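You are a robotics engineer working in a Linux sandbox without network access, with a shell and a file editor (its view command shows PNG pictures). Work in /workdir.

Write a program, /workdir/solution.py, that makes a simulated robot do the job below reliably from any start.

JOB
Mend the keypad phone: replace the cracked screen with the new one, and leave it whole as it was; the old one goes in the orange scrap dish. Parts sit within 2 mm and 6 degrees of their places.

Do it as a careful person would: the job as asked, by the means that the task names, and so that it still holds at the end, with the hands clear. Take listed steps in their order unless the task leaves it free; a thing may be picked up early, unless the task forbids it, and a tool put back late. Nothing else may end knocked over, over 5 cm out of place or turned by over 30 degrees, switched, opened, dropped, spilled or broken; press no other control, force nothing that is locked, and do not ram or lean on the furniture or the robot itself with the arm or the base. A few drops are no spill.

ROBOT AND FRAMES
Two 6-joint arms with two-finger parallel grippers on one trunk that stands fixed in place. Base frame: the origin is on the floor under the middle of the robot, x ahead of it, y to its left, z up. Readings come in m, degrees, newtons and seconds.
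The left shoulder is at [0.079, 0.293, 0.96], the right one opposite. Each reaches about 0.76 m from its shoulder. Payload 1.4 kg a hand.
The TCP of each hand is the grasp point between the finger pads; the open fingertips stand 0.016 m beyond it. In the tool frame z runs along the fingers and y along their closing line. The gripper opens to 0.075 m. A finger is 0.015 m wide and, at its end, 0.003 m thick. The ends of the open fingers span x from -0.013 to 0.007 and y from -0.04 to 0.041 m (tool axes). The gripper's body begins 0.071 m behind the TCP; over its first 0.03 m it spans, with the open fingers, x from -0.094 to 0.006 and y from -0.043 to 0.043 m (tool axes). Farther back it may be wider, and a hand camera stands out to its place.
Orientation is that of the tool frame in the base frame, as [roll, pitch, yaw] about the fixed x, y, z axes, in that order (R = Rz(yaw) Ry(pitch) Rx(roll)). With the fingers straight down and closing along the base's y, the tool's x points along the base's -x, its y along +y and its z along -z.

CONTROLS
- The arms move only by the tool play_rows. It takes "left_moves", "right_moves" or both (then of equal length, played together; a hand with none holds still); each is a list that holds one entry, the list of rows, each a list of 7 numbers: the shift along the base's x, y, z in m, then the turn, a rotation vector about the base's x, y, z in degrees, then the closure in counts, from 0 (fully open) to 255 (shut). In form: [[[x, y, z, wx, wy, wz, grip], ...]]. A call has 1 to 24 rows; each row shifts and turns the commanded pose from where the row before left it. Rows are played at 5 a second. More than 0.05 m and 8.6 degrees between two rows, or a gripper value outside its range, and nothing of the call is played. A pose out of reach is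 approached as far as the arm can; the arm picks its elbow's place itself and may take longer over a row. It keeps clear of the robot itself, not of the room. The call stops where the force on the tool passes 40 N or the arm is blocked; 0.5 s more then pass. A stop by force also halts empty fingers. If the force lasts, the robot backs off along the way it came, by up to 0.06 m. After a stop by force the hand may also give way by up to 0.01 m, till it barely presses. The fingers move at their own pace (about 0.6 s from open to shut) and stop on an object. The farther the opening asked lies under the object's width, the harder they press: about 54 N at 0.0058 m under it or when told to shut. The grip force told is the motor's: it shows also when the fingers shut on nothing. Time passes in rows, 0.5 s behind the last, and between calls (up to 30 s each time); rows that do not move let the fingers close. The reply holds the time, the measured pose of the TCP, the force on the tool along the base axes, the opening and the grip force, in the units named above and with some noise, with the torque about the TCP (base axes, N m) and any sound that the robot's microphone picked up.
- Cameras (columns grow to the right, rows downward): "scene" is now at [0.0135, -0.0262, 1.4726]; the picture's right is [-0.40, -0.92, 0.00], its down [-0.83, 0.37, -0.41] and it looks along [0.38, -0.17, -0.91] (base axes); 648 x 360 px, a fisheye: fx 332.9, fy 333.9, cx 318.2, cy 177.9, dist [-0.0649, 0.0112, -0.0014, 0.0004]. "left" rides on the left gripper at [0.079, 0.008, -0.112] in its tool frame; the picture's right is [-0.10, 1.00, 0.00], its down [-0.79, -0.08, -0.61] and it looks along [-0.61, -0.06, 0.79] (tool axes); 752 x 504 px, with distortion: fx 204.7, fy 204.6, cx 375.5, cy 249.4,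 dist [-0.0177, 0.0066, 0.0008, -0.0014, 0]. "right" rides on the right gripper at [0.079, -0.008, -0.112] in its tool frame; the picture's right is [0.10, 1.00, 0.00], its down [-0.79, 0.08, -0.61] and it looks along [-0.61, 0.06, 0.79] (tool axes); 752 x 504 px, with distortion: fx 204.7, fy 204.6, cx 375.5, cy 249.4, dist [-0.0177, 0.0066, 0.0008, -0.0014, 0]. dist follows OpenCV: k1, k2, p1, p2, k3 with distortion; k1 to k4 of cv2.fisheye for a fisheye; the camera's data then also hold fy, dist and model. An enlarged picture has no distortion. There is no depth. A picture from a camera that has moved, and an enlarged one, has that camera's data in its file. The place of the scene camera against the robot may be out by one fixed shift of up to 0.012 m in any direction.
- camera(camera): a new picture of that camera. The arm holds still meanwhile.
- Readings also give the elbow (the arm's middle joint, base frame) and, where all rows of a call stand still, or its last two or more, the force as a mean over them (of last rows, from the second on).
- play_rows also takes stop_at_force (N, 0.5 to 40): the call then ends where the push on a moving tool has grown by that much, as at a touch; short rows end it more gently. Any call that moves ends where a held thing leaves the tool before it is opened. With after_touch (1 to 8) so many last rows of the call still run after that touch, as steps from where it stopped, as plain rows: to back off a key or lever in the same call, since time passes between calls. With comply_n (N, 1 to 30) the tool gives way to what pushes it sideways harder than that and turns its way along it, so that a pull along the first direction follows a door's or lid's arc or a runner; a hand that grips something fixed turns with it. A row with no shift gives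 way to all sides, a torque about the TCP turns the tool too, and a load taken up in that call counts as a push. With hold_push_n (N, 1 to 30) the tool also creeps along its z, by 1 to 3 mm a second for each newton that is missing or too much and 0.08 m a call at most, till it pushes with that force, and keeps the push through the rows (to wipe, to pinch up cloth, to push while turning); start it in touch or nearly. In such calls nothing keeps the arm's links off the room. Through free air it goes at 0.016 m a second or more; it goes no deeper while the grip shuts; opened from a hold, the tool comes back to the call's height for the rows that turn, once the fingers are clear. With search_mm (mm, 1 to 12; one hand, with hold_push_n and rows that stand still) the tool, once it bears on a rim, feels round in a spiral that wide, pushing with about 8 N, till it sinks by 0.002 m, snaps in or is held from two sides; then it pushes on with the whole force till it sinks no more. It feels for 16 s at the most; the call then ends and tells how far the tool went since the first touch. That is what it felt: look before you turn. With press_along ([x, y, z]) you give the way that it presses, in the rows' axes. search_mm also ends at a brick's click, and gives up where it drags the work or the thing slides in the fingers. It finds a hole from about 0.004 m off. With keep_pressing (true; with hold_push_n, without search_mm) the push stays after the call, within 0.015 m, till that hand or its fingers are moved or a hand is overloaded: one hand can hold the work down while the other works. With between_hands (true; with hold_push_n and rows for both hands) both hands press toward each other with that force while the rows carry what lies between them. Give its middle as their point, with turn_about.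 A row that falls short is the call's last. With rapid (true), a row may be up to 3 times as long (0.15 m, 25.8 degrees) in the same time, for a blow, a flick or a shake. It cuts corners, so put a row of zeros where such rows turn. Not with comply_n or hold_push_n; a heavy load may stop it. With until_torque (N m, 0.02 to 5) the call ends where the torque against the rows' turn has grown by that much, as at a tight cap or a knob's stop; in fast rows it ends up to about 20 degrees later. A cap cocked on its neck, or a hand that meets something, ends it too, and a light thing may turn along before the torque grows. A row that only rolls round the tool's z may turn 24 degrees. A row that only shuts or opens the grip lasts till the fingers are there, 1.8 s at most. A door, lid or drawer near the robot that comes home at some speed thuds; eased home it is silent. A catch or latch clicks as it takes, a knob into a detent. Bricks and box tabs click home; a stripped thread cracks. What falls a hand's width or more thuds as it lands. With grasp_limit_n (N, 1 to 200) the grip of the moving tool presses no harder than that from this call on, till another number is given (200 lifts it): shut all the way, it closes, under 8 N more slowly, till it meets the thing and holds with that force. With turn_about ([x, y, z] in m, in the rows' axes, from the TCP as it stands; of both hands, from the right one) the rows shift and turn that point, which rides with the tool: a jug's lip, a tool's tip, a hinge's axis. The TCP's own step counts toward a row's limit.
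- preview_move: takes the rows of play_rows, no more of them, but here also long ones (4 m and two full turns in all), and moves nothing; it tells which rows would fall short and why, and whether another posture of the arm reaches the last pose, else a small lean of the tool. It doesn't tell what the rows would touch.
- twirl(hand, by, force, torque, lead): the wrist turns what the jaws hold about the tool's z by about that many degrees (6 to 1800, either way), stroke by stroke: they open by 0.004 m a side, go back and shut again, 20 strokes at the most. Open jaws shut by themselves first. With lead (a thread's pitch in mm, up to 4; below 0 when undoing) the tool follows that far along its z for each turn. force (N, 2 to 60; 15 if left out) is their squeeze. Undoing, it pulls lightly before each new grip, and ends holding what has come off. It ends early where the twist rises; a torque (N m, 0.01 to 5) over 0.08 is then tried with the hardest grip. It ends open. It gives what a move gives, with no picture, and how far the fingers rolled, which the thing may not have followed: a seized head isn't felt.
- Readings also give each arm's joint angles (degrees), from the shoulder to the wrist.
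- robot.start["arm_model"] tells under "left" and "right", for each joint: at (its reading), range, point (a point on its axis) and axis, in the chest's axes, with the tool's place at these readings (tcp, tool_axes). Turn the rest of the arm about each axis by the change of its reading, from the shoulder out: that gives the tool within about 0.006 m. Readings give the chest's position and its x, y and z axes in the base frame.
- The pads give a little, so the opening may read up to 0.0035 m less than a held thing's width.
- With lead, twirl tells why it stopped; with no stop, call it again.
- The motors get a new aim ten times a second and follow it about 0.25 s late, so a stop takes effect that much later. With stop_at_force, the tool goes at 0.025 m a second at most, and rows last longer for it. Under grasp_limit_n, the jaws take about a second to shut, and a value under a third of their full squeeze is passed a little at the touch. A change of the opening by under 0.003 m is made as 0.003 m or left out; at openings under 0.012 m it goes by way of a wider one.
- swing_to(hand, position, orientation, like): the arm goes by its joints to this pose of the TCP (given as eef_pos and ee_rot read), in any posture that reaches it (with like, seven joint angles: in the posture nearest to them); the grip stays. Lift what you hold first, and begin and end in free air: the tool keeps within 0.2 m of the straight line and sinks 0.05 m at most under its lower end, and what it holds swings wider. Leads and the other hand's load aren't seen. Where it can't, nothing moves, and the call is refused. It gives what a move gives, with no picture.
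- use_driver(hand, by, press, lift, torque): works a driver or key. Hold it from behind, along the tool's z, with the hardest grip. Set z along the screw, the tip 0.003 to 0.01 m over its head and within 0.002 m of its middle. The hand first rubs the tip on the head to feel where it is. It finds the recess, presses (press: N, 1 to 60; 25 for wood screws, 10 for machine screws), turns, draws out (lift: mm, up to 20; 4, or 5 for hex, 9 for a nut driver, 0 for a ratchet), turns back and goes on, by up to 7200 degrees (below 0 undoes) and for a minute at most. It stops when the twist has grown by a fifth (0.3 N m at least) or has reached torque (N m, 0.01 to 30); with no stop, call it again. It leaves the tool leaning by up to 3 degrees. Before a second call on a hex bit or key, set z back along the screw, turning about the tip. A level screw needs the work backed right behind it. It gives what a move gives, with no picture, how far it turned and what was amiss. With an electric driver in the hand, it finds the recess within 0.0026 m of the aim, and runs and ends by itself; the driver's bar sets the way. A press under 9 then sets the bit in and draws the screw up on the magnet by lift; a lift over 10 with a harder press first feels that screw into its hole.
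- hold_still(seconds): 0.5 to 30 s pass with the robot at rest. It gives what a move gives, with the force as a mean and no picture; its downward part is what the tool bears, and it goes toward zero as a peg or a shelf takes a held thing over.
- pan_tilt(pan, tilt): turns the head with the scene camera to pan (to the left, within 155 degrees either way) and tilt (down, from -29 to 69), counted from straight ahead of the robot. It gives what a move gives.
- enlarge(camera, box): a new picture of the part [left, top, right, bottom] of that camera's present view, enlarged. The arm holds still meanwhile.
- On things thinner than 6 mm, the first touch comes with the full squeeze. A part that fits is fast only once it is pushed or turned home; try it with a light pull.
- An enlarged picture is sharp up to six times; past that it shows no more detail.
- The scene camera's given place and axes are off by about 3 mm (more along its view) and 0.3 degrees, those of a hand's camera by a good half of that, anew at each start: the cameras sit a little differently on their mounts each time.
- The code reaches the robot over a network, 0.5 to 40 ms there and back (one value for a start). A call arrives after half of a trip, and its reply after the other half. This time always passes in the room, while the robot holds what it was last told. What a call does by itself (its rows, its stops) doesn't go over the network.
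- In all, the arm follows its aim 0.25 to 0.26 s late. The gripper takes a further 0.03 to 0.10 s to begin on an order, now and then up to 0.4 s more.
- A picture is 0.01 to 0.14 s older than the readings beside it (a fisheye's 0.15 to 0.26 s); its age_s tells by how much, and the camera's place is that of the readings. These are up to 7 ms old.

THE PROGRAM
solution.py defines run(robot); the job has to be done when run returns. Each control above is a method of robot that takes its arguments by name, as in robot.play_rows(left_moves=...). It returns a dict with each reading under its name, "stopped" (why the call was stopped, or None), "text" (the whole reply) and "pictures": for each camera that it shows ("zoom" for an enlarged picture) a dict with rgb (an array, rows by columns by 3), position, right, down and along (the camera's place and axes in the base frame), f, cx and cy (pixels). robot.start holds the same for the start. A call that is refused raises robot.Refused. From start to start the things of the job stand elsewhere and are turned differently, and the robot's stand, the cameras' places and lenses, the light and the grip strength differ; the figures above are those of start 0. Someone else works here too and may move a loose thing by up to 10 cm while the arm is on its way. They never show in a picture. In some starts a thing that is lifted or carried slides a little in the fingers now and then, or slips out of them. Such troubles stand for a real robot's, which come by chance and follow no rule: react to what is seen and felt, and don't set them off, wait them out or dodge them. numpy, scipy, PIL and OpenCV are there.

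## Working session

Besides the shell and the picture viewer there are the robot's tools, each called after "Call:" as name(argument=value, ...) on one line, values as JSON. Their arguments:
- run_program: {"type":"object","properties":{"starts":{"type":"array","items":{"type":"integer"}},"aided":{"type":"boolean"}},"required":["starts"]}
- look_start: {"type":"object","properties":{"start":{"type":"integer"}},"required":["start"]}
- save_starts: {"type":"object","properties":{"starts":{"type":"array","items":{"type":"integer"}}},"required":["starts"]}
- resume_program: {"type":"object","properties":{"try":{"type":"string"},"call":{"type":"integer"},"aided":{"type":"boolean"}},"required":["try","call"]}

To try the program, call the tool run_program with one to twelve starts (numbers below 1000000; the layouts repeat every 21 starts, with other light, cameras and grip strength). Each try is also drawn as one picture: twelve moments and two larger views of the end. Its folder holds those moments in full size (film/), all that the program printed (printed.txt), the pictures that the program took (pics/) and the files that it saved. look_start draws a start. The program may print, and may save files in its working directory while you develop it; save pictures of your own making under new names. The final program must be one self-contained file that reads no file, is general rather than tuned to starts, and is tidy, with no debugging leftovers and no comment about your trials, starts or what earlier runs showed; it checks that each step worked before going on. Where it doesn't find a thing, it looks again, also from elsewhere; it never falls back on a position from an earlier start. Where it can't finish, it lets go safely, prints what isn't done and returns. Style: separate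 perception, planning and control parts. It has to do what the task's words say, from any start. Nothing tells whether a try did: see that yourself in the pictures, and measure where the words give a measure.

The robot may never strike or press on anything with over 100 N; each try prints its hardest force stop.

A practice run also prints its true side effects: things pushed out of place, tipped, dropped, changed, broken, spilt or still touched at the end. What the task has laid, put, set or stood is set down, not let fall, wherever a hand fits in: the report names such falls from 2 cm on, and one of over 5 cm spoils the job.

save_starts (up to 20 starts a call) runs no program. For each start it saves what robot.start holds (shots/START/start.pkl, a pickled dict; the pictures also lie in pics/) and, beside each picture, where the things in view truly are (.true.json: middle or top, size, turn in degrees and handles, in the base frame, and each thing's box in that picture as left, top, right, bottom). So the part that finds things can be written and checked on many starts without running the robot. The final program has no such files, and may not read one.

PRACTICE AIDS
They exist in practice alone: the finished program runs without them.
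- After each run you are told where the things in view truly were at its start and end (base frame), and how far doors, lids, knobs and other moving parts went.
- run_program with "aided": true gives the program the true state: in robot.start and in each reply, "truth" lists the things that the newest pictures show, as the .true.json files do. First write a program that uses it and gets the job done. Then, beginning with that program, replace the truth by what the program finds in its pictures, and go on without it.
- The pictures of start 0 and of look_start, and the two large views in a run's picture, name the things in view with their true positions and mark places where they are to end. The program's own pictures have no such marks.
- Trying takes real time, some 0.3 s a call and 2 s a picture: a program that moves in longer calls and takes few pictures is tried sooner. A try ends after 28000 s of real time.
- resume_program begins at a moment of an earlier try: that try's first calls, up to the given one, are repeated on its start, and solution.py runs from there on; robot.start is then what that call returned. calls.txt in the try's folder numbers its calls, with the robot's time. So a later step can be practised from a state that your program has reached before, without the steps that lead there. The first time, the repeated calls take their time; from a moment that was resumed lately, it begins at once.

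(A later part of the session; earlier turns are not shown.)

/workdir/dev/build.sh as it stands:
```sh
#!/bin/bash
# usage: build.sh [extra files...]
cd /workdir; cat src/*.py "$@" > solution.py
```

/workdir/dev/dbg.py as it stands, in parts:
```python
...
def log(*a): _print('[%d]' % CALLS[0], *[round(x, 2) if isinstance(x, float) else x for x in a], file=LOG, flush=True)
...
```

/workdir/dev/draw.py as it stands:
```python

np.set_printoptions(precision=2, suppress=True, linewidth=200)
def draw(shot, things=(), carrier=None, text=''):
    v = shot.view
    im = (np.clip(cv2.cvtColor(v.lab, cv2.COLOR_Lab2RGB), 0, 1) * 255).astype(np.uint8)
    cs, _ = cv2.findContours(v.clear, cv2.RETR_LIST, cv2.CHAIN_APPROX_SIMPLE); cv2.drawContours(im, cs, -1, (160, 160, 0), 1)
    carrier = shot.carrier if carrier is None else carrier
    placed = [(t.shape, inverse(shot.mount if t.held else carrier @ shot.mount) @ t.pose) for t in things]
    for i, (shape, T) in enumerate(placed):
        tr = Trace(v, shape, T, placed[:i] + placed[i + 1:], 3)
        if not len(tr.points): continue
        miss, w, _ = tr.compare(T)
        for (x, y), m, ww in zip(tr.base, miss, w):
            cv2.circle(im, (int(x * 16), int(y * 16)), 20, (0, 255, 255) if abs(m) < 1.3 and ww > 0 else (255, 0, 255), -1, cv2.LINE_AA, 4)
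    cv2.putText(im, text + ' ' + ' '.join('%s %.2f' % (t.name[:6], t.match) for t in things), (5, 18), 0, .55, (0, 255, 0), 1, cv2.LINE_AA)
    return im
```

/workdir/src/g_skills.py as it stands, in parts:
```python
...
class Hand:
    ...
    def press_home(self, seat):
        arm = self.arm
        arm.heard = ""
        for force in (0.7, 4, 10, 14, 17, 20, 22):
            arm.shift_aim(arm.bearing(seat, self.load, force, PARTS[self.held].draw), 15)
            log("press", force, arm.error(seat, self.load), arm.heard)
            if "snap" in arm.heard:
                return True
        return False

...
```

Call:
run_program(starts=[40,32,36,37,21,22,23,24,25,26,27,28])

```text
start 40: the program ran to its end; ended at 368 s after 231 calls; force stops 0; side effects: none; picture: runs/053_start40/film.png
truly, at the start (base frame, m): new screen middle [0.435, 0.05, 0.766], turned -93.0 degrees; keypad middle [0.388, -0.05, 0.786], turned -90.0 degrees; front cover middle [0.415, -0.05, 0.784], turned -90.0 degrees; cracked screen middle [0.442, -0.05, 0.783], turned -90.0 degrees; orange scrap dish top [0.435, -0.234, 0.754], turned -71.0 degrees; screen rest middle [0.379, 0.087, 0.757], turned -93.0 degrees; scrap dish middle [0.435, -0.234, 0.76], turned -71.0 degrees; kitchen scale tare button middle [0.534, 0.015, 0.769], slid to -0.0 (shut 0.0, open 0.002); kitchen scale middle [0.62, 0.07, 0.759], turned -90.0 degrees
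truly, at the end (base frame, m): new screen middle [0.442, -0.05, 0.783], turned -90.0 degrees; keypad middle [0.388, -0.05, 0.786], turned -90.0 degrees; screen frame middle [0.415, -0.05, 0.783], turned -90.0 degrees; front cover middle [0.415, -0.05, 0.784], turned -90.0 degrees; cracked screen middle [0.432, -0.231, 0.756], turned -87.0 degrees; orange scrap dish top [0.434, -0.23, 0.754], turned -71.0 degrees; scrap dish middle [0.434, -0.23, 0.76], turned -71.0 degrees; screen rest middle [0.379, 0.087, 0.757], turned -93.0 degrees
truly, parts that move: kitchen scale tare button slides from 0 (shut) to 2 (open) mm: -0 at the start, -0 to -0 on the way, -0 at the end; tweezer leg turns from 0 (shut) to 3 (open) degrees: -0 at the start, -0 to -0 on the way, -0 at the end
[105] Trouble: stopped in row 13 (right hand): the held thing left the tool; the commanded pose is now the measured one.
[231] The phone is mended.

start 32: the program ran to its end; ended at 374 s after 245 calls; force stops 0; side effects: none; picture: runs/053_start32/film.png
truly, at the start (base frame, m): new screen middle [0.537, 0.162, 0.766], turned -79.0 degrees; keypad middle [0.488, 0.05, 0.786], turned -90.0 degrees; front cover middle [0.515, 0.05, 0.784], turned -90.0 degrees; cracked screen middle [0.542, 0.05, 0.783], turned -90.0 degrees; orange scrap dish top [0.494, -0.161, 0.754], turned -83.0 degrees; scrap dish middle [0.494, -0.161, 0.76], turned -83.0 degrees; screen rest middle [0.474, 0.183, 0.757], turned -79.0 degrees
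truly, at the end (base frame, m): new screen middle [0.542, 0.05, 0.783], turned -90.0 degrees; keypad middle [0.488, 0.05, 0.786], turned -90.0 degrees; screen frame middle [0.515, 0.05, 0.783], turned -90.0 degrees; front cover middle [0.515, 0.05, 0.784], turned -90.0 degrees; cracked screen middle [0.494, -0.161, 0.756], turned -68.0 degrees; orange scrap dish top [0.494, -0.161, 0.754], turned -83.0 degrees; scrap dish middle [0.494, -0.161, 0.76], turned -83.0 degrees; screen rest middle [0.474, 0.183, 0.757], turned -79.0 degrees
truly, parts that move: kitchen scale tare button slides from 0 (shut) to 2 (open) mm: -0 at the start, -0 to -0 on the way, -0 at the end
[245] The phone is mended.

start 36: the program ran to its end; ended at 389 s after 249 calls; force stops 0; side effects: none; picture: runs/053_start36/film.png
truly, at the start (base frame, m): new screen middle [0.493, 0.119, 0.766], turned -95.0 degrees; keypad middle [0.438, 0.0, 0.786], turned -90.0 degrees; front cover middle [0.465, 0.0, 0.784], turned -90.0 degrees; cracked screen middle [0.492, 0.0, 0.783], turned -90.0 degrees; orange scrap dish top [0.458, -0.178, 0.754], turned -81.0 degrees; screen rest middle [0.438, 0.158, 0.757], turned -95.0 degrees; scrap dish middle [0.458, -0.178, 0.76], turned -81.0 degrees; kitchen scale tare button middle [0.584, 0.065, 0.769], slid to -0.0 (shut 0.0, open 0.002); kitchen scale middle [0.67, 0.12, 0.759], turned -90.0 degrees
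truly, at the end (base frame, m): new screen middle [0.492, 0.0, 0.783], turned -90.0 degrees; keypad middle [0.438, 0.0, 0.786], turned -90.0 degrees; screen frame middle [0.465, 0.0, 0.783], turned -90.0 degrees; front cover middle [0.465, 0.0, 0.784], turned -90.0 degrees; cracked screen middle [0.456, -0.18, 0.756], turned -66.0 degrees; orange scrap dish top [0.458, -0.177, 0.754], turned -81.0 degrees; scrap dish middle [0.458, -0.177, 0.76], turned -81.0 degrees; screen rest middle [0.438, 0.158, 0.757], turned -95.0 degrees
truly, parts that move: kitchen scale tare button slides from 0 (shut) to 2 (open) mm: -0 at the start, -0 to -0 on the way, -0 at the end; tweezer leg turns from 0 (shut) to 3 (open) degrees: -0 at the start, -0 to -0 on the way, -0 at the end
[249] The phone is mended.

start 37: the program ran to its end; ended at 330 s after 209 calls; force stops 0; side effects: none; picture: runs/053_start37/film.png
truly, at the start (base frame, m): new screen middle [0.544, 0.16, 0.766], turned -95.0 degrees; keypad middle [0.488, 0.05, 0.786], turned -90.0 degrees; front cover middle [0.515, 0.05, 0.784], turned -90.0 degrees; cracked screen middle [0.542, 0.05, 0.783], turned -90.0 degrees; orange scrap dish top [0.46, -0.089, 0.754], turned -55.0 degrees; scrap dish middle [0.46, -0.089, 0.76], turned -55.0 degrees; screen rest middle [0.489, 0.199, 0.757], turned -95.0 degrees; kitchen scale tare button middle [0.634, 0.115, 0.769], slid to -0.0 (shut 0.0, open 0.002)
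truly, at the end (base frame, m): new screen middle [0.542, 0.05, 0.783], turned -90.0 degrees; keypad middle [0.488, 0.05, 0.786], turned -90.0 degrees; screen frame middle [0.515, 0.05, 0.783], turned -90.0 degrees; front cover middle [0.515, 0.05, 0.784], turned -90.0 degrees; cracked screen middle [0.46, -0.09, 0.756], turned -130.0 degrees; orange scrap dish top [0.46, -0.089, 0.754], turned -55.0 degrees; screen rest middle [0.489, 0.199, 0.757], turned -95.0 degrees; scrap dish middle [0.46, -0.089, 0.76], turned -55.0 degrees
truly, parts that move: kitchen scale tare button slides from 0 (shut) to 2 (open) mm: -0 at the start, -0 to -0 on the way, -0 at the end
[209] The phone is mended.

start 21: the program ran to its end; ended at 310 s after 201 calls; force stops 0; side effects: none; picture: runs/053_start21/film.png
truly, at the start (base frame, m): new screen middle [0.539, 0.177, 0.766], turned -92.0 degrees; keypad middle [0.488, 0.1, 0.786], turned -90.0 degrees; front cover middle [0.515, 0.1, 0.784], turned -90.0 degrees; cracked screen middle [0.542, 0.1, 0.783], turned -90.0 degrees; orange scrap dish top [0.515, -0.026, 0.754], turned -92.0 degrees; screen rest middle [0.483, 0.213, 0.757], turned -92.0 degrees; scrap dish middle [0.515, -0.026, 0.76], turned -92.0 degrees; kitchen scale tare button middle [0.634, 0.165, 0.769], slid to -0.0 (shut 0.0, open 0.002)
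truly, at the end (base frame, m): new screen middle [0.542, 0.1, 0.783], turned -90.0 degrees; keypad middle [0.488, 0.1, 0.786], turned -90.0 degrees; screen frame middle [0.515, 0.1, 0.783], turned -90.0 degrees; front cover middle [0.515, 0.1, 0.784], turned -90.0 degrees; cracked screen middle [0.513, -0.024, 0.756], turned -108.0 degrees; orange scrap dish top [0.515, -0.026, 0.754], turned -92.0 degrees; screen rest middle [0.483, 0.213, 0.757], turned -92.0 degrees
truly, parts that move: kitchen scale tare button slides from 0 (shut) to 2 (open) mm: -0 at the start, -0 to -0 on the way, -0 at the end
[201] The phone is mended.

start 22: the program ran to its end; ended at 326 s after 213 calls; force stops 0; side effects: none; picture: runs/053_start22/film.png
truly, at the start (base frame, m): new screen middle [0.445, 0.225, 0.766], turned -76.0 degrees; keypad middle [0.388, 0.1, 0.786], turned -90.0 degrees; front cover middle [0.415, 0.1, 0.784], turned -90.0 degrees; cracked screen middle [0.442, 0.1, 0.783], turned -90.0 degrees; orange scrap dish top [0.376, 0.002, 0.754], turned -88.0 degrees; scrap dish middle [0.376, 0.002, 0.76], turned -88.0 degrees; screen rest middle [0.38, 0.244, 0.757], turned -76.0 degrees; kitchen scale tare button middle [0.534, 0.165, 0.769], slid to -0.0 (shut 0.0, open 0.002); kitchen scale middle [0.62, 0.22, 0.759], turned -90.0 degrees
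truly, at the end (base frame, m): new screen middle [0.442, 0.1, 0.783], turned -90.0 degrees; keypad middle [0.388, 0.1, 0.786], turned -90.0 degrees; screen frame middle [0.415, 0.1, 0.783], turned -90.0 degrees; front cover middle [0.415, 0.1, 0.784], turned -90.0 degrees; cracked screen middle [0.375, 0.004, 0.756], turned -163.0 degrees; orange scrap dish top [0.376, 0.002, 0.754], turned -88.0 degrees; screen rest middle [0.38, 0.244, 0.757], turned -76.0 degrees; kitchen scale tare button middle [0.534, 0.165, 0.769], slid to -0.0 (shut 0.0, open 0.002); scrap dish middle [0.376, 0.002, 0.76], turned -88.0 degrees
truly, parts that move: kitchen scale tare button slides from 0 (shut) to 2 (open) mm: -0 at the start, -0 to -0 on the way, -0 at the end; tweezer leg turns from 0 (shut) to 3 (open) degrees: -0 at the start, -0 to -0 on the way, -0 at the end
[213] The phone is mended.

start 23: the program ran to its end; ended at 315 s after 214 calls; force stops 0; side effects: none; picture: runs/053_start23/film.png
truly, at the start (base frame, m): new screen middle [0.446, 0.132, 0.766], turned -86.0 degrees; keypad middle [0.388, 0.0, 0.786], turned -90.0 degrees; front cover middle [0.415, 0.0, 0.784], turned -90.0 degrees; cracked screen middle [0.442, 0.0, 0.783], turned -90.0 degrees; orange scrap dish top [0.334, -0.184, 0.754], turned -124.0 degrees; scrap dish middle [0.334, -0.184, 0.76], turned -124.0 degrees; screen rest middle [0.386, 0.162, 0.757], turned -86.0 degrees; kitchen scale tare button middle [0.534, 0.065, 0.769], slid to -0.0 (shut 0.0, open 0.002); kitchen scale middle [0.62, 0.12, 0.759], turned -90.0 degrees
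truly, at the end (base frame, m): new screen middle [0.442, 0.0, 0.783], turned -90.0 degrees; keypad middle [0.388, 0.0, 0.786], turned -90.0 degrees; screen frame middle [0.415, 0.0, 0.783], turned -90.0 degrees; front cover middle [0.415, 0.0, 0.784], turned -90.0 degrees; cracked screen middle [0.333, -0.182, 0.756], turned -140.0 degrees; orange scrap dish top [0.334, -0.185, 0.754], turned -124.0 degrees; scrap dish middle [0.334, -0.185, 0.76], turned -124.0 degrees; screen rest middle [0.386, 0.162, 0.757], turned -86.0 degrees
truly, parts that move: kitchen scale tare button slides from 0 (shut) to 2 (open) mm: -0 at the start, -0 to -0 on the way, -0 at the end; tweezer leg turns from 0 (shut) to 3 (open) degrees: -0 at the start, -0 to -0 on the way, -0 at the end
[214] The phone is mended.

start 24: the program ran to its end; ended at 296 s after 197 calls; force stops 0; side effects: none; picture: runs/053_start24/film.png
truly, at the start (base frame, m): new screen middle [0.504, 0.27, 0.766], turned -89.0 degrees; keypad middle [0.438, 0.15, 0.786], turned -90.0 degrees; front cover middle [0.465, 0.15, 0.784], turned -90.0 degrees; cracked screen middle [0.492, 0.15, 0.783], turned -90.0 degrees; orange scrap dish top [0.458, 0.046, 0.754], turned -86.0 degrees; screen rest middle [0.445, 0.303, 0.757], turned -89.0 degrees; scrap dish middle [0.458, 0.046, 0.76], turned -86.0 degrees; kitchen scale tare button middle [0.584, 0.215, 0.769], slid to -0.0 (shut 0.0, open 0.002); kitchen scale middle [0.67, 0.27, 0.759], turned -90.0 degrees
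truly, at the end (base frame, m): new screen middle [0.492, 0.15, 0.783], turned -90.0 degrees; keypad middle [0.438, 0.15, 0.786], turned -90.0 degrees; screen frame middle [0.465, 0.15, 0.783], turned -90.0 degrees; front cover middle [0.465, 0.15, 0.784], turned -90.0 degrees; cracked screen middle [0.458, 0.047, 0.756], turned -101.0 degrees; orange scrap dish top [0.458, 0.046, 0.754], turned -86.0 degrees; screen rest middle [0.445, 0.303, 0.757], turned -89.0 degrees; kitchen scale tare button middle [0.584, 0.215, 0.769], slid to -0.0 (shut 0.0, open 0.002)
truly, parts that move: kitchen scale tare button slides from 0 (shut) to 2 (open) mm: -0 at the start, -0 to -0 on the way, -0 at the end; tweezer leg turns from 0 (shut) to 3 (open) degrees: -0 at the start, -0 to -0 on the way, -0 at the end
[197] The phone is mended.

start 25: the program ran to its end; ended at 306 s after 194 calls; force stops 0; side effects: none; picture: runs/053_start25/film.png
truly, at the start (base frame, m): new screen middle [0.55, 0.28, 0.766], turned -89.0 degrees; keypad middle [0.488, 0.15, 0.786], turned -90.0 degrees; front cover middle [0.515, 0.15, 0.784], turned -90.0 degrees; cracked screen middle [0.542, 0.15, 0.783], turned -90.0 degrees; orange scrap dish top [0.544, 0.027, 0.754], turned -61.0 degrees; screen rest middle [0.491, 0.313, 0.757], turned -89.0 degrees; scrap dish middle [0.544, 0.027, 0.76], turned -61.0 degrees; kitchen scale tare button middle [0.634, 0.215, 0.769], slid to -0.0 (shut 0.0, open 0.002)
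truly, at the end (base frame, m): new screen middle [0.542, 0.15, 0.783], turned -90.0 degrees; keypad middle [0.488, 0.15, 0.786], turned -90.0 degrees; screen frame middle [0.515, 0.15, 0.783], turned -90.0 degrees; front cover middle [0.515, 0.15, 0.784], turned -90.0 degrees; cracked screen middle [0.545, 0.027, 0.756], turned -136.0 degrees; orange scrap dish top [0.544, 0.027, 0.754], turned -61.0 degrees; screen rest middle [0.491, 0.313, 0.757], turned -89.0 degrees
truly, parts that move: kitchen scale tare button slides from 0 (shut) to 2 (open) mm: -0 at the start, -0 to -0 on the way, -0 at the end
[194] The phone is mended.

start 26: the program ran to its end; ended at 324 s after 204 calls; force stops 0; side effects: none; picture: runs/053_start26/film.png
truly, at the start (base frame, m): new screen middle [0.521, 0.183, 0.766], turned -91.0 degrees; keypad middle [0.488, 0.05, 0.786], turned -90.0 degrees; front cover middle [0.515, 0.05, 0.784], turned -90.0 degrees; cracked screen middle [0.542, 0.05, 0.783], turned -90.0 degrees; orange scrap dish top [0.466, -0.103, 0.754], turned -69.0 degrees; screen rest middle [0.464, 0.218, 0.757], turned -91.0 degrees; scrap dish middle [0.466, -0.103, 0.76], turned -69.0 degrees; kitchen scale tare button middle [0.634, 0.115, 0.769], slid to -0.0 (shut 0.0, open 0.002)
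truly, at the end (base frame, m): new screen middle [0.542, 0.05, 0.783], turned -90.0 degrees; keypad middle [0.488, 0.05, 0.786], turned -90.0 degrees; screen frame middle [0.515, 0.05, 0.783], turned -90.0 degrees; front cover middle [0.515, 0.05, 0.784], turned -90.0 degrees; cracked screen middle [0.468, -0.103, 0.756], turned -144.0 degrees; orange scrap dish top [0.467, -0.103, 0.754], turned -69.0 degrees; screen rest middle [0.464, 0.218, 0.757], turned -91.0 degrees; scrap dish middle [0.467, -0.103, 0.76], turned -69.0 degrees
truly, parts that move: kitchen scale tare button slides from 0 (shut) to 2 (open) mm: -0 at the start, -0 to -0 on the way, -0 at the end; tweezer leg turns from 0 (shut) to 3 (open) degrees: -0 at the start, -0 to -0 on the way, -0 at the end
[204] The phone is mended.

start 27: the program ran to its end; ended at 311 s after 211 calls; force stops 0; side effects: none; picture: runs/053_start27/film.png
truly, at the start (base frame, m): new screen middle [0.524, 0.233, 0.766], turned -95.0 degrees; keypad middle [0.488, 0.15, 0.786], turned -90.0 degrees; front cover middle [0.515, 0.15, 0.784], turned -90.0 degrees; cracked screen middle [0.542, 0.15, 0.783], turned -90.0 degrees; orange scrap dish top [0.496, -0.05, 0.754], turned -54.0 degrees; screen rest middle [0.469, 0.272, 0.757], turned -95.0 degrees; scrap dish middle [0.496, -0.05, 0.76], turned -54.0 degrees; kitchen scale tare button middle [0.634, 0.215, 0.769], slid to -0.0 (shut 0.0, open 0.002); kitchen scale middle [0.72, 0.27, 0.759], turned -90.0 degrees
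truly, at the end (base frame, m): new screen middle [0.542, 0.15, 0.783], turned -90.0 degrees; keypad middle [0.488, 0.15, 0.786], turned -90.0 degrees; screen frame middle [0.515, 0.15, 0.783], turned -90.0 degrees; front cover middle [0.515, 0.15, 0.784], turned -90.0 degrees; cracked screen middle [0.497, -0.051, 0.756], turned -129.0 degrees; orange scrap dish top [0.496, -0.051, 0.754], turned -54.0 degrees; screen rest middle [0.469, 0.272, 0.757], turned -95.0 degrees; scrap dish middle [0.496, -0.051, 0.76], turned -54.0 degrees
truly, parts that move: kitchen scale tare button slides from 0 (shut) to 2 (open) mm: -0 at the start, -0 to -0 on the way, -0 at the end; tweezer leg turns from 0 (shut) to 3 (open) degrees: -0 at the start, -0 to -0 on the way, -0 at the end
[211] The phone is mended.

start 28: the program ran to its end; ended at 305 s after 206 calls; force stops 0; side effects: none; picture: runs/053_start28/film.png
truly, at the start (base frame, m): new screen middle [0.576, 0.24, 0.766], turned -103.0 degrees; keypad middle [0.538, 0.15, 0.786], turned -90.0 degrees; front cover middle [0.565, 0.15, 0.784], turned -90.0 degrees; cracked screen middle [0.592, 0.15, 0.783], turned -90.0 degrees; orange scrap dish top [0.467, 0.035, 0.754], turned -87.0 degrees; scrap dish middle [0.467, 0.035, 0.76], turned -87.0 degrees; screen rest middle [0.527, 0.286, 0.757], turned -103.0 degrees; kitchen scale tare button middle [0.684, 0.215, 0.769], slid to -0.0 (shut 0.0, open 0.002)
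truly, at the end (base frame, m): new screen middle [0.592, 0.15, 0.783], turned -90.0 degrees; keypad middle [0.538, 0.15, 0.786], turned -90.0 degrees; screen frame middle [0.565, 0.15, 0.783], turned -90.0 degrees; front cover middle [0.565, 0.15, 0.784], turned -90.0 degrees; cracked screen middle [0.468, 0.034, 0.756], turned -103.0 degrees; orange scrap dish top [0.467, 0.035, 0.754], turned -87.0 degrees; screen rest middle [0.527, 0.286, 0.757], turned -103.0 degrees
truly, parts that move: kitchen scale tare button slides from 0 (shut) to 2 (open) mm: -0 at the start, -0 to -0 on the way, -0 at the end; tweezer leg turns from 0 (shut) to 3 (open) degrees: -0 at the start, -0 to -0 on the way, -0 at the end
[206] The phone is mended.
```

```bash
cd /workdir; sed -n '/cracked screen in the dish/,/put in the new/p' runs/053_start40/log.txt | cut -c1-170; for r in runs/053_start*; do echo $r $(grep -c "grip" $r/log.txt) grips, $(grep -c "slide" $r/log.txt) slides, $(grep -c "sink" $r/log.txt) sinks, snaps: $(grep "snap$" $r/log.txt | cut -d' ' -f3 | tr '\n' ' ') presses $(grep -c "press 0.7" $r/log.txt); done
```

```text
[64] == put the cracked screen in the dish None
[74] grip cracked screen 33.0 1.35 0.98 0.7
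[82] touch cracked screen [ 1.11  0.28  0.57 -0.19 -0.24  0.01]
[101] grip cracked screen 33.0 1.16 0.73 0.97
[105] Trouble: stopped in row 13 (right hand): the held thing left the tool; the commanded pose is now the measured one.
[109] == put the cracked screen in the dish None
[120] grip cracked screen 33.0 1.34 1.34 0.86
[129] touch cracked screen [-1.02  0.62 -0.37  0.07  0.13 -0.07]
[133] == put in the new screen None
runs/053_start21 6 grips, 1 slides, 2 sinks, snaps: 14 17 presses 2
runs/053_start22 6 grips, 1 slides, 4 sinks, snaps: 14 20 presses 2
runs/053_start23 7 grips, 1 slides, 2 sinks, snaps: 14 14 presses 2
runs/053_start24 6 grips, 1 slides, 2 sinks, snaps: 14 20 presses 2
runs/053_start25 6 grips, 2 slides, 2 sinks, snaps: 14 20 presses 2
runs/053_start26 6 grips, 1 slides, 3 sinks, snaps: 14 17 presses 2
runs/053_start27 6 grips, 5 slides, 2 sinks, snaps: 14 14 presses 2
runs/053_start28 7 grips, 1 slides, 2 sinks, snaps: 14 17 presses 2
runs/053_start32 8 grips, 2 slides, 2 sinks, snaps: 14 17 presses 2
runs/053_start36 8 grips, 1 slides, 4 sinks, snaps: 14 14 presses 2
runs/053_start37 6 grips, 1 slides, 3 sinks, snaps: 14 17 presses 2
runs/053_start40 8 grips, 1 slides, 3 sinks, snaps: 14 17 presses 2
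```

View /workdir/runs/053_start40/film.png

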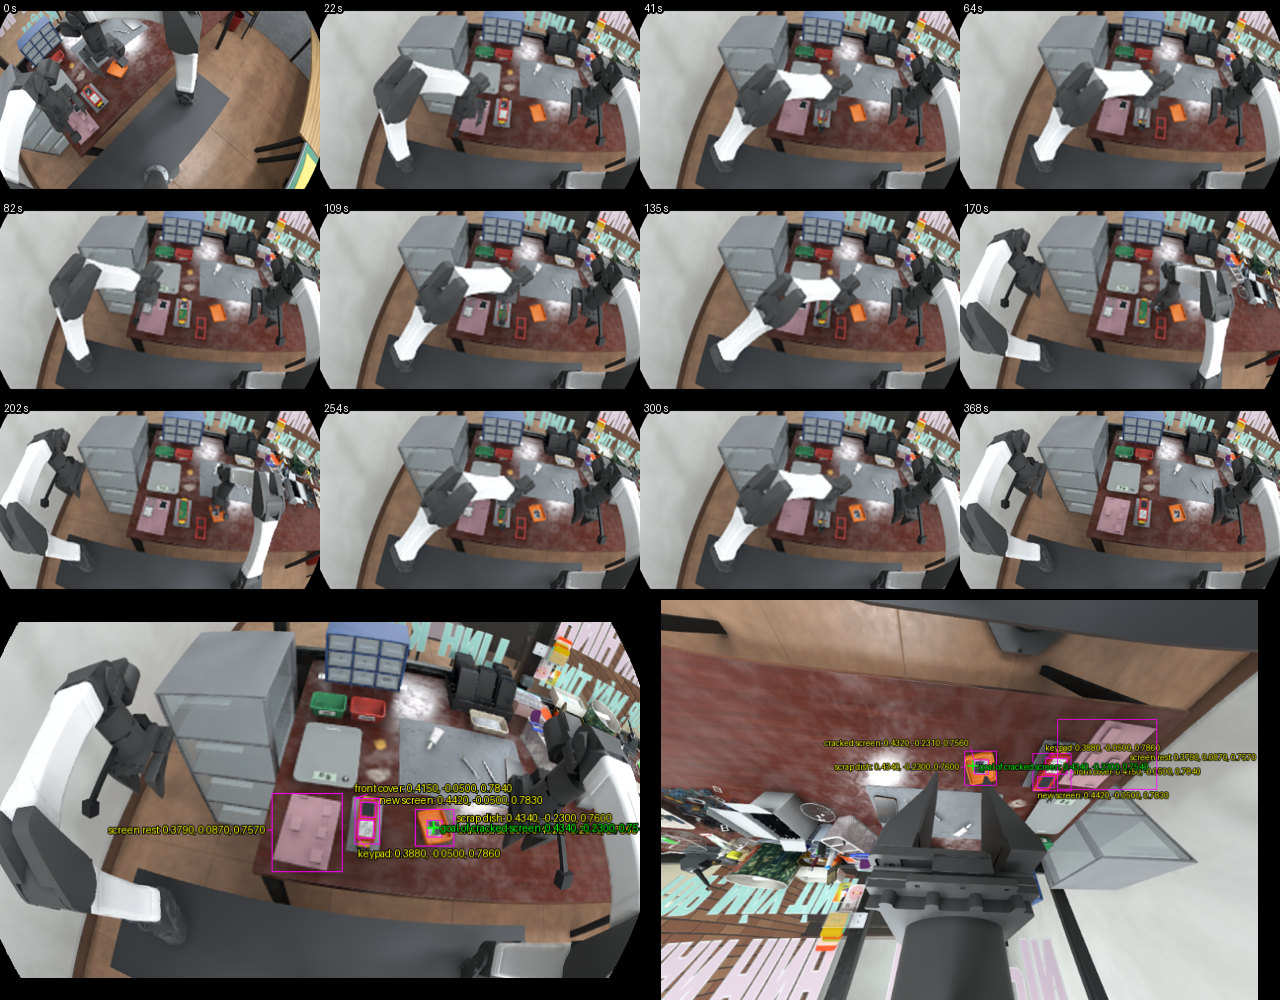

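```bash
cd /workdir; sed -i 's/(0.7, 4, 10, 14, 17, 20, 22)/(0.7, 4, 10, 14, 17, 20, 23, 26)/' src/g_skills.py; dev/build.sh dev/draw.py dev/dbg.py; cat > dev/sum.sh <<'EOF'
#!/bin/bash
for r in /workdir/runs/$1_start*; do echo $(basename $r) $(grep -c "\] grip" $r/log.txt) grips, $(grep -c "slide" $r/log.txt) slides, $(grep -c "sink" $r/log.txt) sinks, snaps: $(grep "snap$" $r/log.txt | cut -d' ' -f3 | tr '\n' ' ') presses $(grep -c "press 0.7" $r/log.txt) $(grep cpu $r/log.txt); done
EOF
chmod +x dev/sum.sh
```

```text
(no output)
```

Call:
run_program(starts=[29,30,31,33,34,35,38,39,41,42,43,44])

```text
start 29: the program ran to its end; ended at 309 s after 211 calls; force stops 0; side effects: none; picture: runs/054_start29/film.png
truly, at the start (base frame, m): new screen middle [0.439, 0.196, 0.766], turned -100.0 degrees; keypad middle [0.388, 0.1, 0.786], turned -90.0 degrees; front cover middle [0.415, 0.1, 0.784], turned -90.0 degrees; cracked screen middle [0.442, 0.1, 0.783], turned -90.0 degrees; orange scrap dish top [0.34, -0.001, 0.754], turned -105.0 degrees; scrap dish middle [0.34, -0.001, 0.76], turned -105.0 degrees; screen rest middle [0.387, 0.239, 0.757], turned -100.0 degrees; kitchen scale tare button middle [0.534, 0.165, 0.769], slid to -0.0 (shut 0.0, open 0.002); kitchen scale middle [0.62, 0.22, 0.759], turned -90.0 degrees
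truly, at the end (base frame, m): new screen middle [0.442, 0.1, 0.783], turned -90.0 degrees; keypad middle [0.388, 0.1, 0.786], turned -90.0 degrees; screen frame middle [0.415, 0.1, 0.783], turned -90.0 degrees; front cover middle [0.415, 0.1, 0.784], turned -90.0 degrees; cracked screen middle [0.339, -0.003, 0.756], turned -120.0 degrees; orange scrap dish top [0.34, -0.001, 0.754], turned -105.0 degrees; screen rest middle [0.387, 0.239, 0.757], turned -100.0 degrees; kitchen scale tare button middle [0.534, 0.165, 0.769], slid to -0.0 (shut 0.0, open 0.002); scrap dish middle [0.34, -0.001, 0.76], turned -105.0 degrees
truly, parts that move: kitchen scale tare button slides from 0 (shut) to 2 (open) mm: -0 at the start, -0 to -0 on the way, -0 at the end; tweezer leg turns from 0 (shut) to 3 (open) degrees: -0 at the start, -0 to -0 on the way, -0 at the end
[211] The phone is mended.

start 30: the program ran to its end; ended at 371 s after 240 calls; force stops 0; side effects: none; picture: runs/054_start30/film.png
truly, at the start (base frame, m): new screen middle [0.553, 0.159, 0.766], turned -92.0 degrees; keypad middle [0.488, 0.05, 0.786], turned -90.0 degrees; front cover middle [0.515, 0.05, 0.784], turned -90.0 degrees; cracked screen middle [0.542, 0.05, 0.783], turned -90.0 degrees; orange scrap dish top [0.559, -0.085, 0.754], turned -87.0 degrees; screen rest middle [0.496, 0.194, 0.757], turned -92.0 degrees; scrap dish middle [0.559, -0.085, 0.76], turned -87.0 degrees; kitchen scale tare button middle [0.634, 0.115, 0.769], slid to -0.0 (shut 0.0, open 0.002); kitchen scale middle [0.72, 0.17, 0.759], turned -90.0 degrees
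truly, at the end (base frame, m): new screen middle [0.542, 0.05, 0.783], turned -90.0 degrees; keypad middle [0.488, 0.05, 0.786], turned -91.0 degrees; screen frame middle [0.515, 0.05, 0.783], turned -90.0 degrees; front cover middle [0.515, 0.05, 0.784], turned -90.0 degrees; cracked screen middle [0.558, -0.087, 0.756], turned -71.0 degrees; orange scrap dish top [0.56, -0.085, 0.754], turned -87.0 degrees; screen rest middle [0.496, 0.194, 0.757], turned -92.0 degrees
truly, parts that move: kitchen scale tare button slides from 0 (shut) to 2 (open) mm: -0 at the start, -0 to -0 on the way, -0 at the end; tweezer leg turns from 0 (shut) to 3 (open) degrees: -0 at the start, -0 to -0 on the way, -0 at the end
[240] The phone is mended.

start 31: the program ran to its end; ended at 537 s after 342 calls; force stops 0; side effects: none; picture: runs/054_start31/film.png
truly, at the start (base frame, m): new screen middle [0.481, 0.078, 0.766], turned -99.0 degrees; keypad middle [0.438, 0.0, 0.786], turned -90.0 degrees; front cover middle [0.465, 0.0, 0.784], turned -90.0 degrees; cracked screen middle [0.492, 0.0, 0.783], turned -90.0 degrees; orange scrap dish top [0.502, -0.107, 0.754], turned -118.0 degrees; screen rest middle [0.429, 0.12, 0.757], turned -99.0 degrees; scrap dish middle [0.502, -0.107, 0.76], turned -118.0 degrees; kitchen scale tare button middle [0.584, 0.065, 0.769], slid to -0.0 (shut 0.0, open 0.002); kitchen scale middle [0.67, 0.12, 0.759], turned -90.0 degrees
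truly, at the end (base frame, m): new screen middle [0.492, 0.0, 0.783], turned -90.0 degrees; keypad middle [0.438, 0.0, 0.786], turned -90.0 degrees; screen frame middle [0.465, 0.0, 0.783], turned -90.0 degrees; front cover middle [0.465, 0.0, 0.784], turned -90.0 degrees; cracked screen middle [0.5, -0.108, 0.756], turned -43.0 degrees; orange scrap dish top [0.502, -0.107, 0.754], turned -118.0 degrees; screen rest middle [0.429, 0.12, 0.757], turned -99.0 degrees; scrap dish middle [0.502, -0.107, 0.76], turned -118.0 degrees
truly, parts that move: kitchen scale tare button slides from 0 (shut) to 2 (open) mm: -0 at the start, -0 to -0 on the way, -0 at the end; tweezer leg turns from 0 (shut) to 3 (open) degrees: -0 at the start, -0 to -0 on the way, -0 at the end
[239] Trouble: the cover is not where it was expected.
[304] Trouble: the cover did not go into its place.
[342] The phone is mended.

start 33: the program ran to its end; ended at 304 s after 200 calls; force stops 0; side effects: none; picture: runs/054_start33/film.png
truly, at the start (base frame, m): new screen middle [0.427, 0.209, 0.766], turned -99.0 degrees; keypad middle [0.388, 0.1, 0.786], turned -90.0 degrees; front cover middle [0.415, 0.1, 0.784], turned -90.0 degrees; cracked screen middle [0.442, 0.1, 0.783], turned -90.0 degrees; orange scrap dish top [0.34, -0.03, 0.754], turned -91.0 degrees; screen rest middle [0.375, 0.252, 0.757], turned -99.0 degrees; scrap dish middle [0.34, -0.03, 0.76], turned -91.0 degrees; kitchen scale tare button middle [0.534, 0.165, 0.769], slid to -0.0 (shut 0.0, open 0.002); kitchen scale middle [0.62, 0.22, 0.759], turned -90.0 degrees
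truly, at the end (base frame, m): new screen middle [0.442, 0.1, 0.783], turned -90.0 degrees; keypad middle [0.388, 0.1, 0.786], turned -90.0 degrees; screen frame middle [0.415, 0.1, 0.783], turned -90.0 degrees; front cover middle [0.415, 0.1, 0.784], turned -90.0 degrees; cracked screen middle [0.34, -0.03, 0.756], turned -106.0 degrees; orange scrap dish top [0.34, -0.03, 0.754], turned -91.0 degrees; screen rest middle [0.375, 0.252, 0.757], turned -99.0 degrees; scrap dish middle [0.34, -0.03, 0.76], turned -91.0 degrees; kitchen scale tare button middle [0.534, 0.165, 0.769], slid to -0.0 (shut 0.0, open 0.002)
truly, parts that move: kitchen scale tare button slides from 0 (shut) to 2 (open) mm: -0 at the start, -0 to -0 on the way, -0 at the end; tweezer leg turns from 0 (shut) to 3 (open) degrees: -0 at the start, -0 to -0 on the way, -0 at the end
[200] The phone is mended.

start 34: the program ran to its end; ended at 323 s after 220 calls; force stops 0; side effects: none; picture: runs/054_start34/film.png
truly, at the start (base frame, m): new screen middle [0.535, 0.181, 0.766], turned -91.0 degrees; keypad middle [0.488, 0.1, 0.786], turned -90.0 degrees; front cover middle [0.515, 0.1, 0.784], turned -90.0 degrees; cracked screen middle [0.542, 0.1, 0.783], turned -90.0 degrees; orange scrap dish top [0.517, -0.034, 0.754], turned -76.0 degrees; screen rest middle [0.477, 0.216, 0.757], turned -91.0 degrees; scrap dish middle [0.517, -0.034, 0.76], turned -76.0 degrees; kitchen scale tare button middle [0.634, 0.165, 0.769], slid to -0.0 (shut 0.0, open 0.002)
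truly, at the end (base frame, m): new screen middle [0.542, 0.1, 0.783], turned -90.0 degrees; keypad middle [0.488, 0.1, 0.786], turned -90.0 degrees; screen frame middle [0.515, 0.1, 0.783], turned -90.0 degrees; front cover middle [0.515, 0.1, 0.784], turned -90.0 degrees; cracked screen middle [0.518, -0.035, 0.756], turned -151.0 degrees; orange scrap dish top [0.518, -0.034, 0.754], turned -76.0 degrees; screen rest middle [0.477, 0.216, 0.757], turned -91.0 degrees
truly, parts that move: kitchen scale tare button slides from 0 (shut) to 2 (open) mm: -0 at the start, -0 to -0 on the way, -0 at the end; tweezer leg turns from 0 (shut) to 3 (open) degrees: -0 at the start, -0 to -0 on the way, -0 at the end
[220] The phone is mended.

start 35: the program ran to its end; ended at 302 s after 195 calls; force stops 0; side effects: none; picture: runs/054_start35/film.png
truly, at the start (base frame, m): new screen middle [0.507, 0.153, 0.766], turned -88.0 degrees; keypad middle [0.438, 0.05, 0.786], turned -90.0 degrees; front cover middle [0.465, 0.05, 0.784], turned -90.0 degrees; cracked screen middle [0.492, 0.05, 0.783], turned -90.0 degrees; orange scrap dish top [0.402, -0.087, 0.754], turned -97.0 degrees; screen rest middle [0.448, 0.184, 0.757], turned -88.0 degrees; scrap dish middle [0.402, -0.087, 0.76], turned -97.0 degrees; kitchen scale tare button middle [0.584, 0.115, 0.769], slid to -0.0 (shut 0.0, open 0.002); kitchen scale middle [0.67, 0.17, 0.759], turned -90.0 degrees
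truly, at the end (base frame, m): new screen middle [0.492, 0.05, 0.783], turned -90.0 degrees; keypad middle [0.438, 0.05, 0.786], turned -90.0 degrees; screen frame middle [0.465, 0.05, 0.783], turned -90.0 degrees; front cover middle [0.465, 0.05, 0.784], turned -90.0 degrees; cracked screen middle [0.403, -0.085, 0.756], turned -112.0 degrees; orange scrap dish top [0.402, -0.087, 0.754], turned -97.0 degrees; screen rest middle [0.448, 0.184, 0.757], turned -88.0 degrees; scrap dish middle [0.402, -0.087, 0.76], turned -97.0 degrees
truly, parts that move: kitchen scale tare button slides from 0 (shut) to 2 (open) mm: -0 at the start, -0 to -0 on the way, -0 at the end; tweezer leg turns from 0 (shut) to 3 (open) degrees: -0 at the start, -0 to -0 on the way, -0 at the end
[195] The phone is mended.

start 38: the program ran to its end; ended at 418 s after 276 calls; force stops 0; side effects: none; picture: runs/054_start38/film.png
truly, at the start (base frame, m): new screen middle [0.488, 0.124, 0.766], turned -84.0 degrees; keypad middle [0.438, 0.0, 0.786], turned -90.0 degrees; front cover middle [0.465, 0.0, 0.784], turned -90.0 degrees; cracked screen middle [0.492, 0.0, 0.783], turned -90.0 degrees; orange scrap dish top [0.449, -0.219, 0.754], turned -72.0 degrees; screen rest middle [0.427, 0.152, 0.757], turned -84.0 degrees; scrap dish middle [0.449, -0.219, 0.76], turned -72.0 degrees; kitchen scale tare button middle [0.584, 0.065, 0.769], slid to -0.0 (shut 0.0, open 0.002); kitchen scale middle [0.67, 0.12, 0.759], turned -90.0 degrees
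truly, at the end (base frame, m): new screen middle [0.492, 0.0, 0.783], turned -90.0 degrees; keypad middle [0.438, 0.0, 0.786], turned -90.0 degrees; screen frame middle [0.465, 0.0, 0.783], turned -90.0 degrees; front cover middle [0.465, 0.0, 0.784], turned -90.0 degrees; cracked screen middle [0.449, -0.221, 0.756], turned -72.0 degrees; orange scrap dish top [0.449, -0.219, 0.754], turned -72.0 degrees; scrap dish middle [0.449, -0.219, 0.76], turned -72.0 degrees; screen rest middle [0.427, 0.152, 0.757], turned -84.0 degrees
truly, parts that move: kitchen scale tare button slides from 0 (shut) to 2 (open) mm: -0 at the start, -0 to -0 on the way, -0 at the end; tweezer leg turns from 0 (shut) to 3 (open) degrees: -0 at the start, -0 to -0 on the way, -0 at the end
[276] The phone is mended.

start 39: the program ran to its end; ended at 366 s after 243 calls; force stops 0; side effects: none; picture: runs/054_start39/film.png
truly, at the start (base frame, m): new screen middle [0.55, 0.228, 0.766], turned -83.0 degrees; keypad middle [0.488, 0.1, 0.786], turned -90.0 degrees; front cover middle [0.515, 0.1, 0.784], turned -90.0 degrees; cracked screen middle [0.542, 0.1, 0.783], turned -90.0 degrees; orange scrap dish top [0.56, -0.055, 0.754], turned -85.0 degrees; screen rest middle [0.488, 0.254, 0.757], turned -83.0 degrees; scrap dish middle [0.56, -0.055, 0.76], turned -85.0 degrees; kitchen scale tare button middle [0.634, 0.165, 0.769], slid to -0.0 (shut 0.0, open 0.002)
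truly, at the end (base frame, m): new screen middle [0.542, 0.1, 0.783], turned -90.0 degrees; keypad middle [0.488, 0.1, 0.786], turned -90.0 degrees; screen frame middle [0.515, 0.1, 0.783], turned -90.0 degrees; front cover middle [0.515, 0.1, 0.784], turned -90.0 degrees; cracked screen middle [0.562, -0.055, 0.756], turned -70.0 degrees; orange scrap dish top [0.56, -0.055, 0.754], turned -85.0 degrees; screen rest middle [0.488, 0.254, 0.757], turned -83.0 degrees
truly, parts that move: kitchen scale tare button slides from 0 (shut) to 2 (open) mm: -0 at the start, -0 to -0 on the way, -0 at the end
[243] The phone is mended.

start 41: the program ran to its end; ended at 360 s after 244 calls; force stops 0; side effects: none; picture: runs/054_start41/film.png
truly, at the start (base frame, m): new screen middle [0.442, 0.085, 0.766], turned -96.0 degrees; keypad middle [0.388, 0.0, 0.786], turned -90.0 degrees; screen frame middle [0.415, 0.0, 0.783], turned -90.0 degrees; front cover middle [0.415, 0.0, 0.784], turned -90.0 degrees; cracked screen middle [0.442, 0.0, 0.783], turned -90.0 degrees; orange scrap dish top [0.431, -0.174, 0.754], turned -99.0 degrees; screen rest middle [0.387, 0.124, 0.757], turned -96.0 degrees; scrap dish middle [0.431, -0.174, 0.76], turned -99.0 degrees; kitchen scale tare button middle [0.534, 0.065, 0.769], slid to -0.0 (shut 0.0, open 0.002); kitchen scale middle [0.62, 0.12, 0.759], turned -90.0 degrees; precision screwdriver middle [0.641, -0.317, 0.758], turned -57.0 degrees; tweezers middle [0.635, -0.381, 0.757], turned 22.0 degrees; tweezer leg middle [0.641, -0.382, 0.757], turned to -0.0 degrees (shut 0.0, open 3.0); silicone work mat middle [0.678, -0.302, 0.751], turned -90.0 degrees; glue cap middle [0.704,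 -0.175, 0.763], turned -122.0 degrees
truly, at the end (base frame, m): new screen middle [0.442, 0.0, 0.783], turned -90.0 degrees; keypad middle [0.388, 0.0, 0.786], turned -90.0 degrees; screen frame middle [0.415, 0.0, 0.783], turned -90.0 degrees; front cover middle [0.415, 0.0, 0.784], turned -90.0 degrees; cracked screen middle [0.429, -0.174, 0.756], turned -84.0 degrees; orange scrap dish top [0.43, -0.172, 0.754], turned -99.0 degrees; scrap dish middle [0.43, -0.172, 0.76], turned -99.0 degrees; screen rest middle [0.387, 0.124, 0.757], turned -96.0 degrees
truly, parts that move: kitchen scale tare button slides from 0 (shut) to 2 (open) mm: -0 at the start, -0 to -0 on the way, -0 at the end; tweezer leg turns from 0 (shut) to 3 (open) degrees: -0 at the start, -0 to -0 on the way, -0 at the end
[244] The phone is mended.

start 42: the program ran to its end; ended at 327 s after 216 calls; force stops 0; side effects: none; picture: runs/054_start42/film.png
truly, at the start (base frame, m): new screen middle [0.539, 0.177, 0.766], turned -92.0 degrees; keypad middle [0.488, 0.1, 0.786], turned -90.0 degrees; front cover middle [0.515, 0.1, 0.784], turned -90.0 degrees; cracked screen middle [0.542, 0.1, 0.783], turned -90.0 degrees; orange scrap dish top [0.515, -0.026, 0.754], turned -92.0 degrees; screen rest middle [0.483, 0.213, 0.757], turned -92.0 degrees; scrap dish middle [0.515, -0.026, 0.76], turned -92.0 degrees; kitchen scale tare button middle [0.634, 0.165, 0.769], slid to -0.0 (shut 0.0, open 0.002)
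truly, at the end (base frame, m): new screen middle [0.542, 0.1, 0.783], turned -90.0 degrees; keypad middle [0.488, 0.1, 0.786], turned -90.0 degrees; screen frame middle [0.515, 0.1, 0.783], turned -90.0 degrees; front cover middle [0.515, 0.1, 0.784], turned -90.0 degrees; cracked screen middle [0.514, -0.026, 0.756], turned -108.0 degrees; orange scrap dish top [0.515, -0.026, 0.754], turned -92.0 degrees; screen rest middle [0.483, 0.213, 0.757], turned -92.0 degrees
truly, parts that move: kitchen scale tare button slides from 0 (shut) to 2 (open) mm: -0 at the start, -0 to -0 on the way, -0 at the end; tweezer leg turns from 0 (shut) to 3 (open) degrees: -0 at the start, -0 to -0 on the way, -0 at the end
[216] The phone is mended.

start 43: the program ran to its end; ended at 274 s after 178 calls; force stops 0; side effects: none; picture: runs/054_start43/film.png
truly, at the start (base frame, m): new screen middle [0.445, 0.225, 0.766], turned -76.0 degrees; keypad middle [0.388, 0.1, 0.786], turned -90.0 degrees; screen frame middle [0.415, 0.1, 0.783], turned -90.0 degrees; front cover middle [0.415, 0.1, 0.784], turned -90.0 degrees; cracked screen middle [0.442, 0.1, 0.783], turned -90.0 degrees; orange scrap dish top [0.376, 0.002, 0.754], turned -88.0 degrees; screen rest middle [0.38, 0.244, 0.757], turned -76.0 degrees; scrap dish middle [0.376, 0.002, 0.76], turned -88.0 degrees; kitchen scale tare button middle [0.534, 0.165, 0.769], slid to -0.0 (shut 0.0, open 0.002); kitchen scale middle [0.62, 0.22, 0.759], turned -90.0 degrees
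truly, at the end (base frame, m): new screen middle [0.445, 0.138, 0.775], turned -73.0 degrees; keypad middle [0.376, 0.277, 0.769], turned -76.0 degrees; screen frame middle [0.402, 0.283, 0.766], turned -76.0 degrees; front cover middle [0.284, 0.073, 0.754], turned -180.0 degrees; cracked screen middle [0.376, 0.002, 0.756], turned -163.0 degrees; orange scrap dish top [0.376, 0.002, 0.754], turned -88.0 degrees; screen rest middle [0.38, 0.244, 0.757], turned -76.0 degrees; kitchen scale tare button middle [0.534, 0.165, 0.769], slid to -0.0 (shut 0.0, open 0.002); scrap dish middle [0.376, 0.002, 0.76], turned -88.0 degrees
truly, parts that move: kitchen scale tare button slides from 0 (shut) to 2 (open) mm: -0 at the start, -0 to -0 on the way, -0 at the end; tweezer leg turns from 0 (shut) to 3 (open) degrees: -0 at the start, -0 to -0 on the way, -0 at the end
[108] Trouble: stopped in row 9 (left hand): the held thing left the tool; the commanded pose is now the measured one.
[124] Trouble: the new screen is not where it was expected.
[137] Trouble: the new screen is not where it was expected.
[150] Trouble: the new screen is not where it was expected.
[163] Trouble: the new screen is not where it was expected.
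[176] Trouble: the new screen is not where it was expected.
[178] Not done: put in the new screen; press the frame back on; press the cover back on.

start 44: the program ran to its end; ended at 354 s after 237 calls; force stops 0; side effects: none; picture: runs/054_start44/film.png
truly, at the start (base frame, m): new screen middle [0.446, 0.132, 0.766], turned -86.0 degrees; keypad middle [0.388, 0.0, 0.786], turned -90.0 degrees; front cover middle [0.415, 0.0, 0.784], turned -90.0 degrees; cracked screen middle [0.442, 0.0, 0.783], turned -90.0 degrees; orange scrap dish top [0.334, -0.184, 0.754], turned -124.0 degrees; scrap dish middle [0.334, -0.184, 0.76], turned -124.0 degrees; screen rest middle [0.386, 0.162, 0.757], turned -86.0 degrees; kitchen scale tare button middle [0.534, 0.065, 0.769], slid to -0.0 (shut 0.0, open 0.002); kitchen scale middle [0.62, 0.12, 0.759], turned -90.0 degrees; precision screwdriver middle [0.641, -0.317, 0.758], turned -57.0 degrees
truly, at the end (base frame, m): new screen middle [0.442, 0.0, 0.783], turned -90.0 degrees; keypad middle [0.388, 0.0, 0.786], turned -90.0 degrees; screen frame middle [0.415, 0.0, 0.783], turned -90.0 degrees; front cover middle [0.415, 0.0, 0.784], turned -90.0 degrees; cracked screen middle [0.334, -0.184, 0.756], turned -140.0 degrees; orange scrap dish top [0.334, -0.185, 0.754], turned -124.0 degrees; scrap dish middle [0.334, -0.185, 0.76], turned -124.0 degrees; screen rest middle [0.386, 0.162, 0.757], turned -86.0 degrees
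truly, parts that move: kitchen scale tare button slides from 0 (shut) to 2 (open) mm: -0 at the start, -0 to -0 on the way, -0 at the end; tweezer leg turns from 0 (shut) to 3 (open) degrees: -0 at the start, -0 to -0 on the way, -0 at the end
[237] The phone is mended.
```

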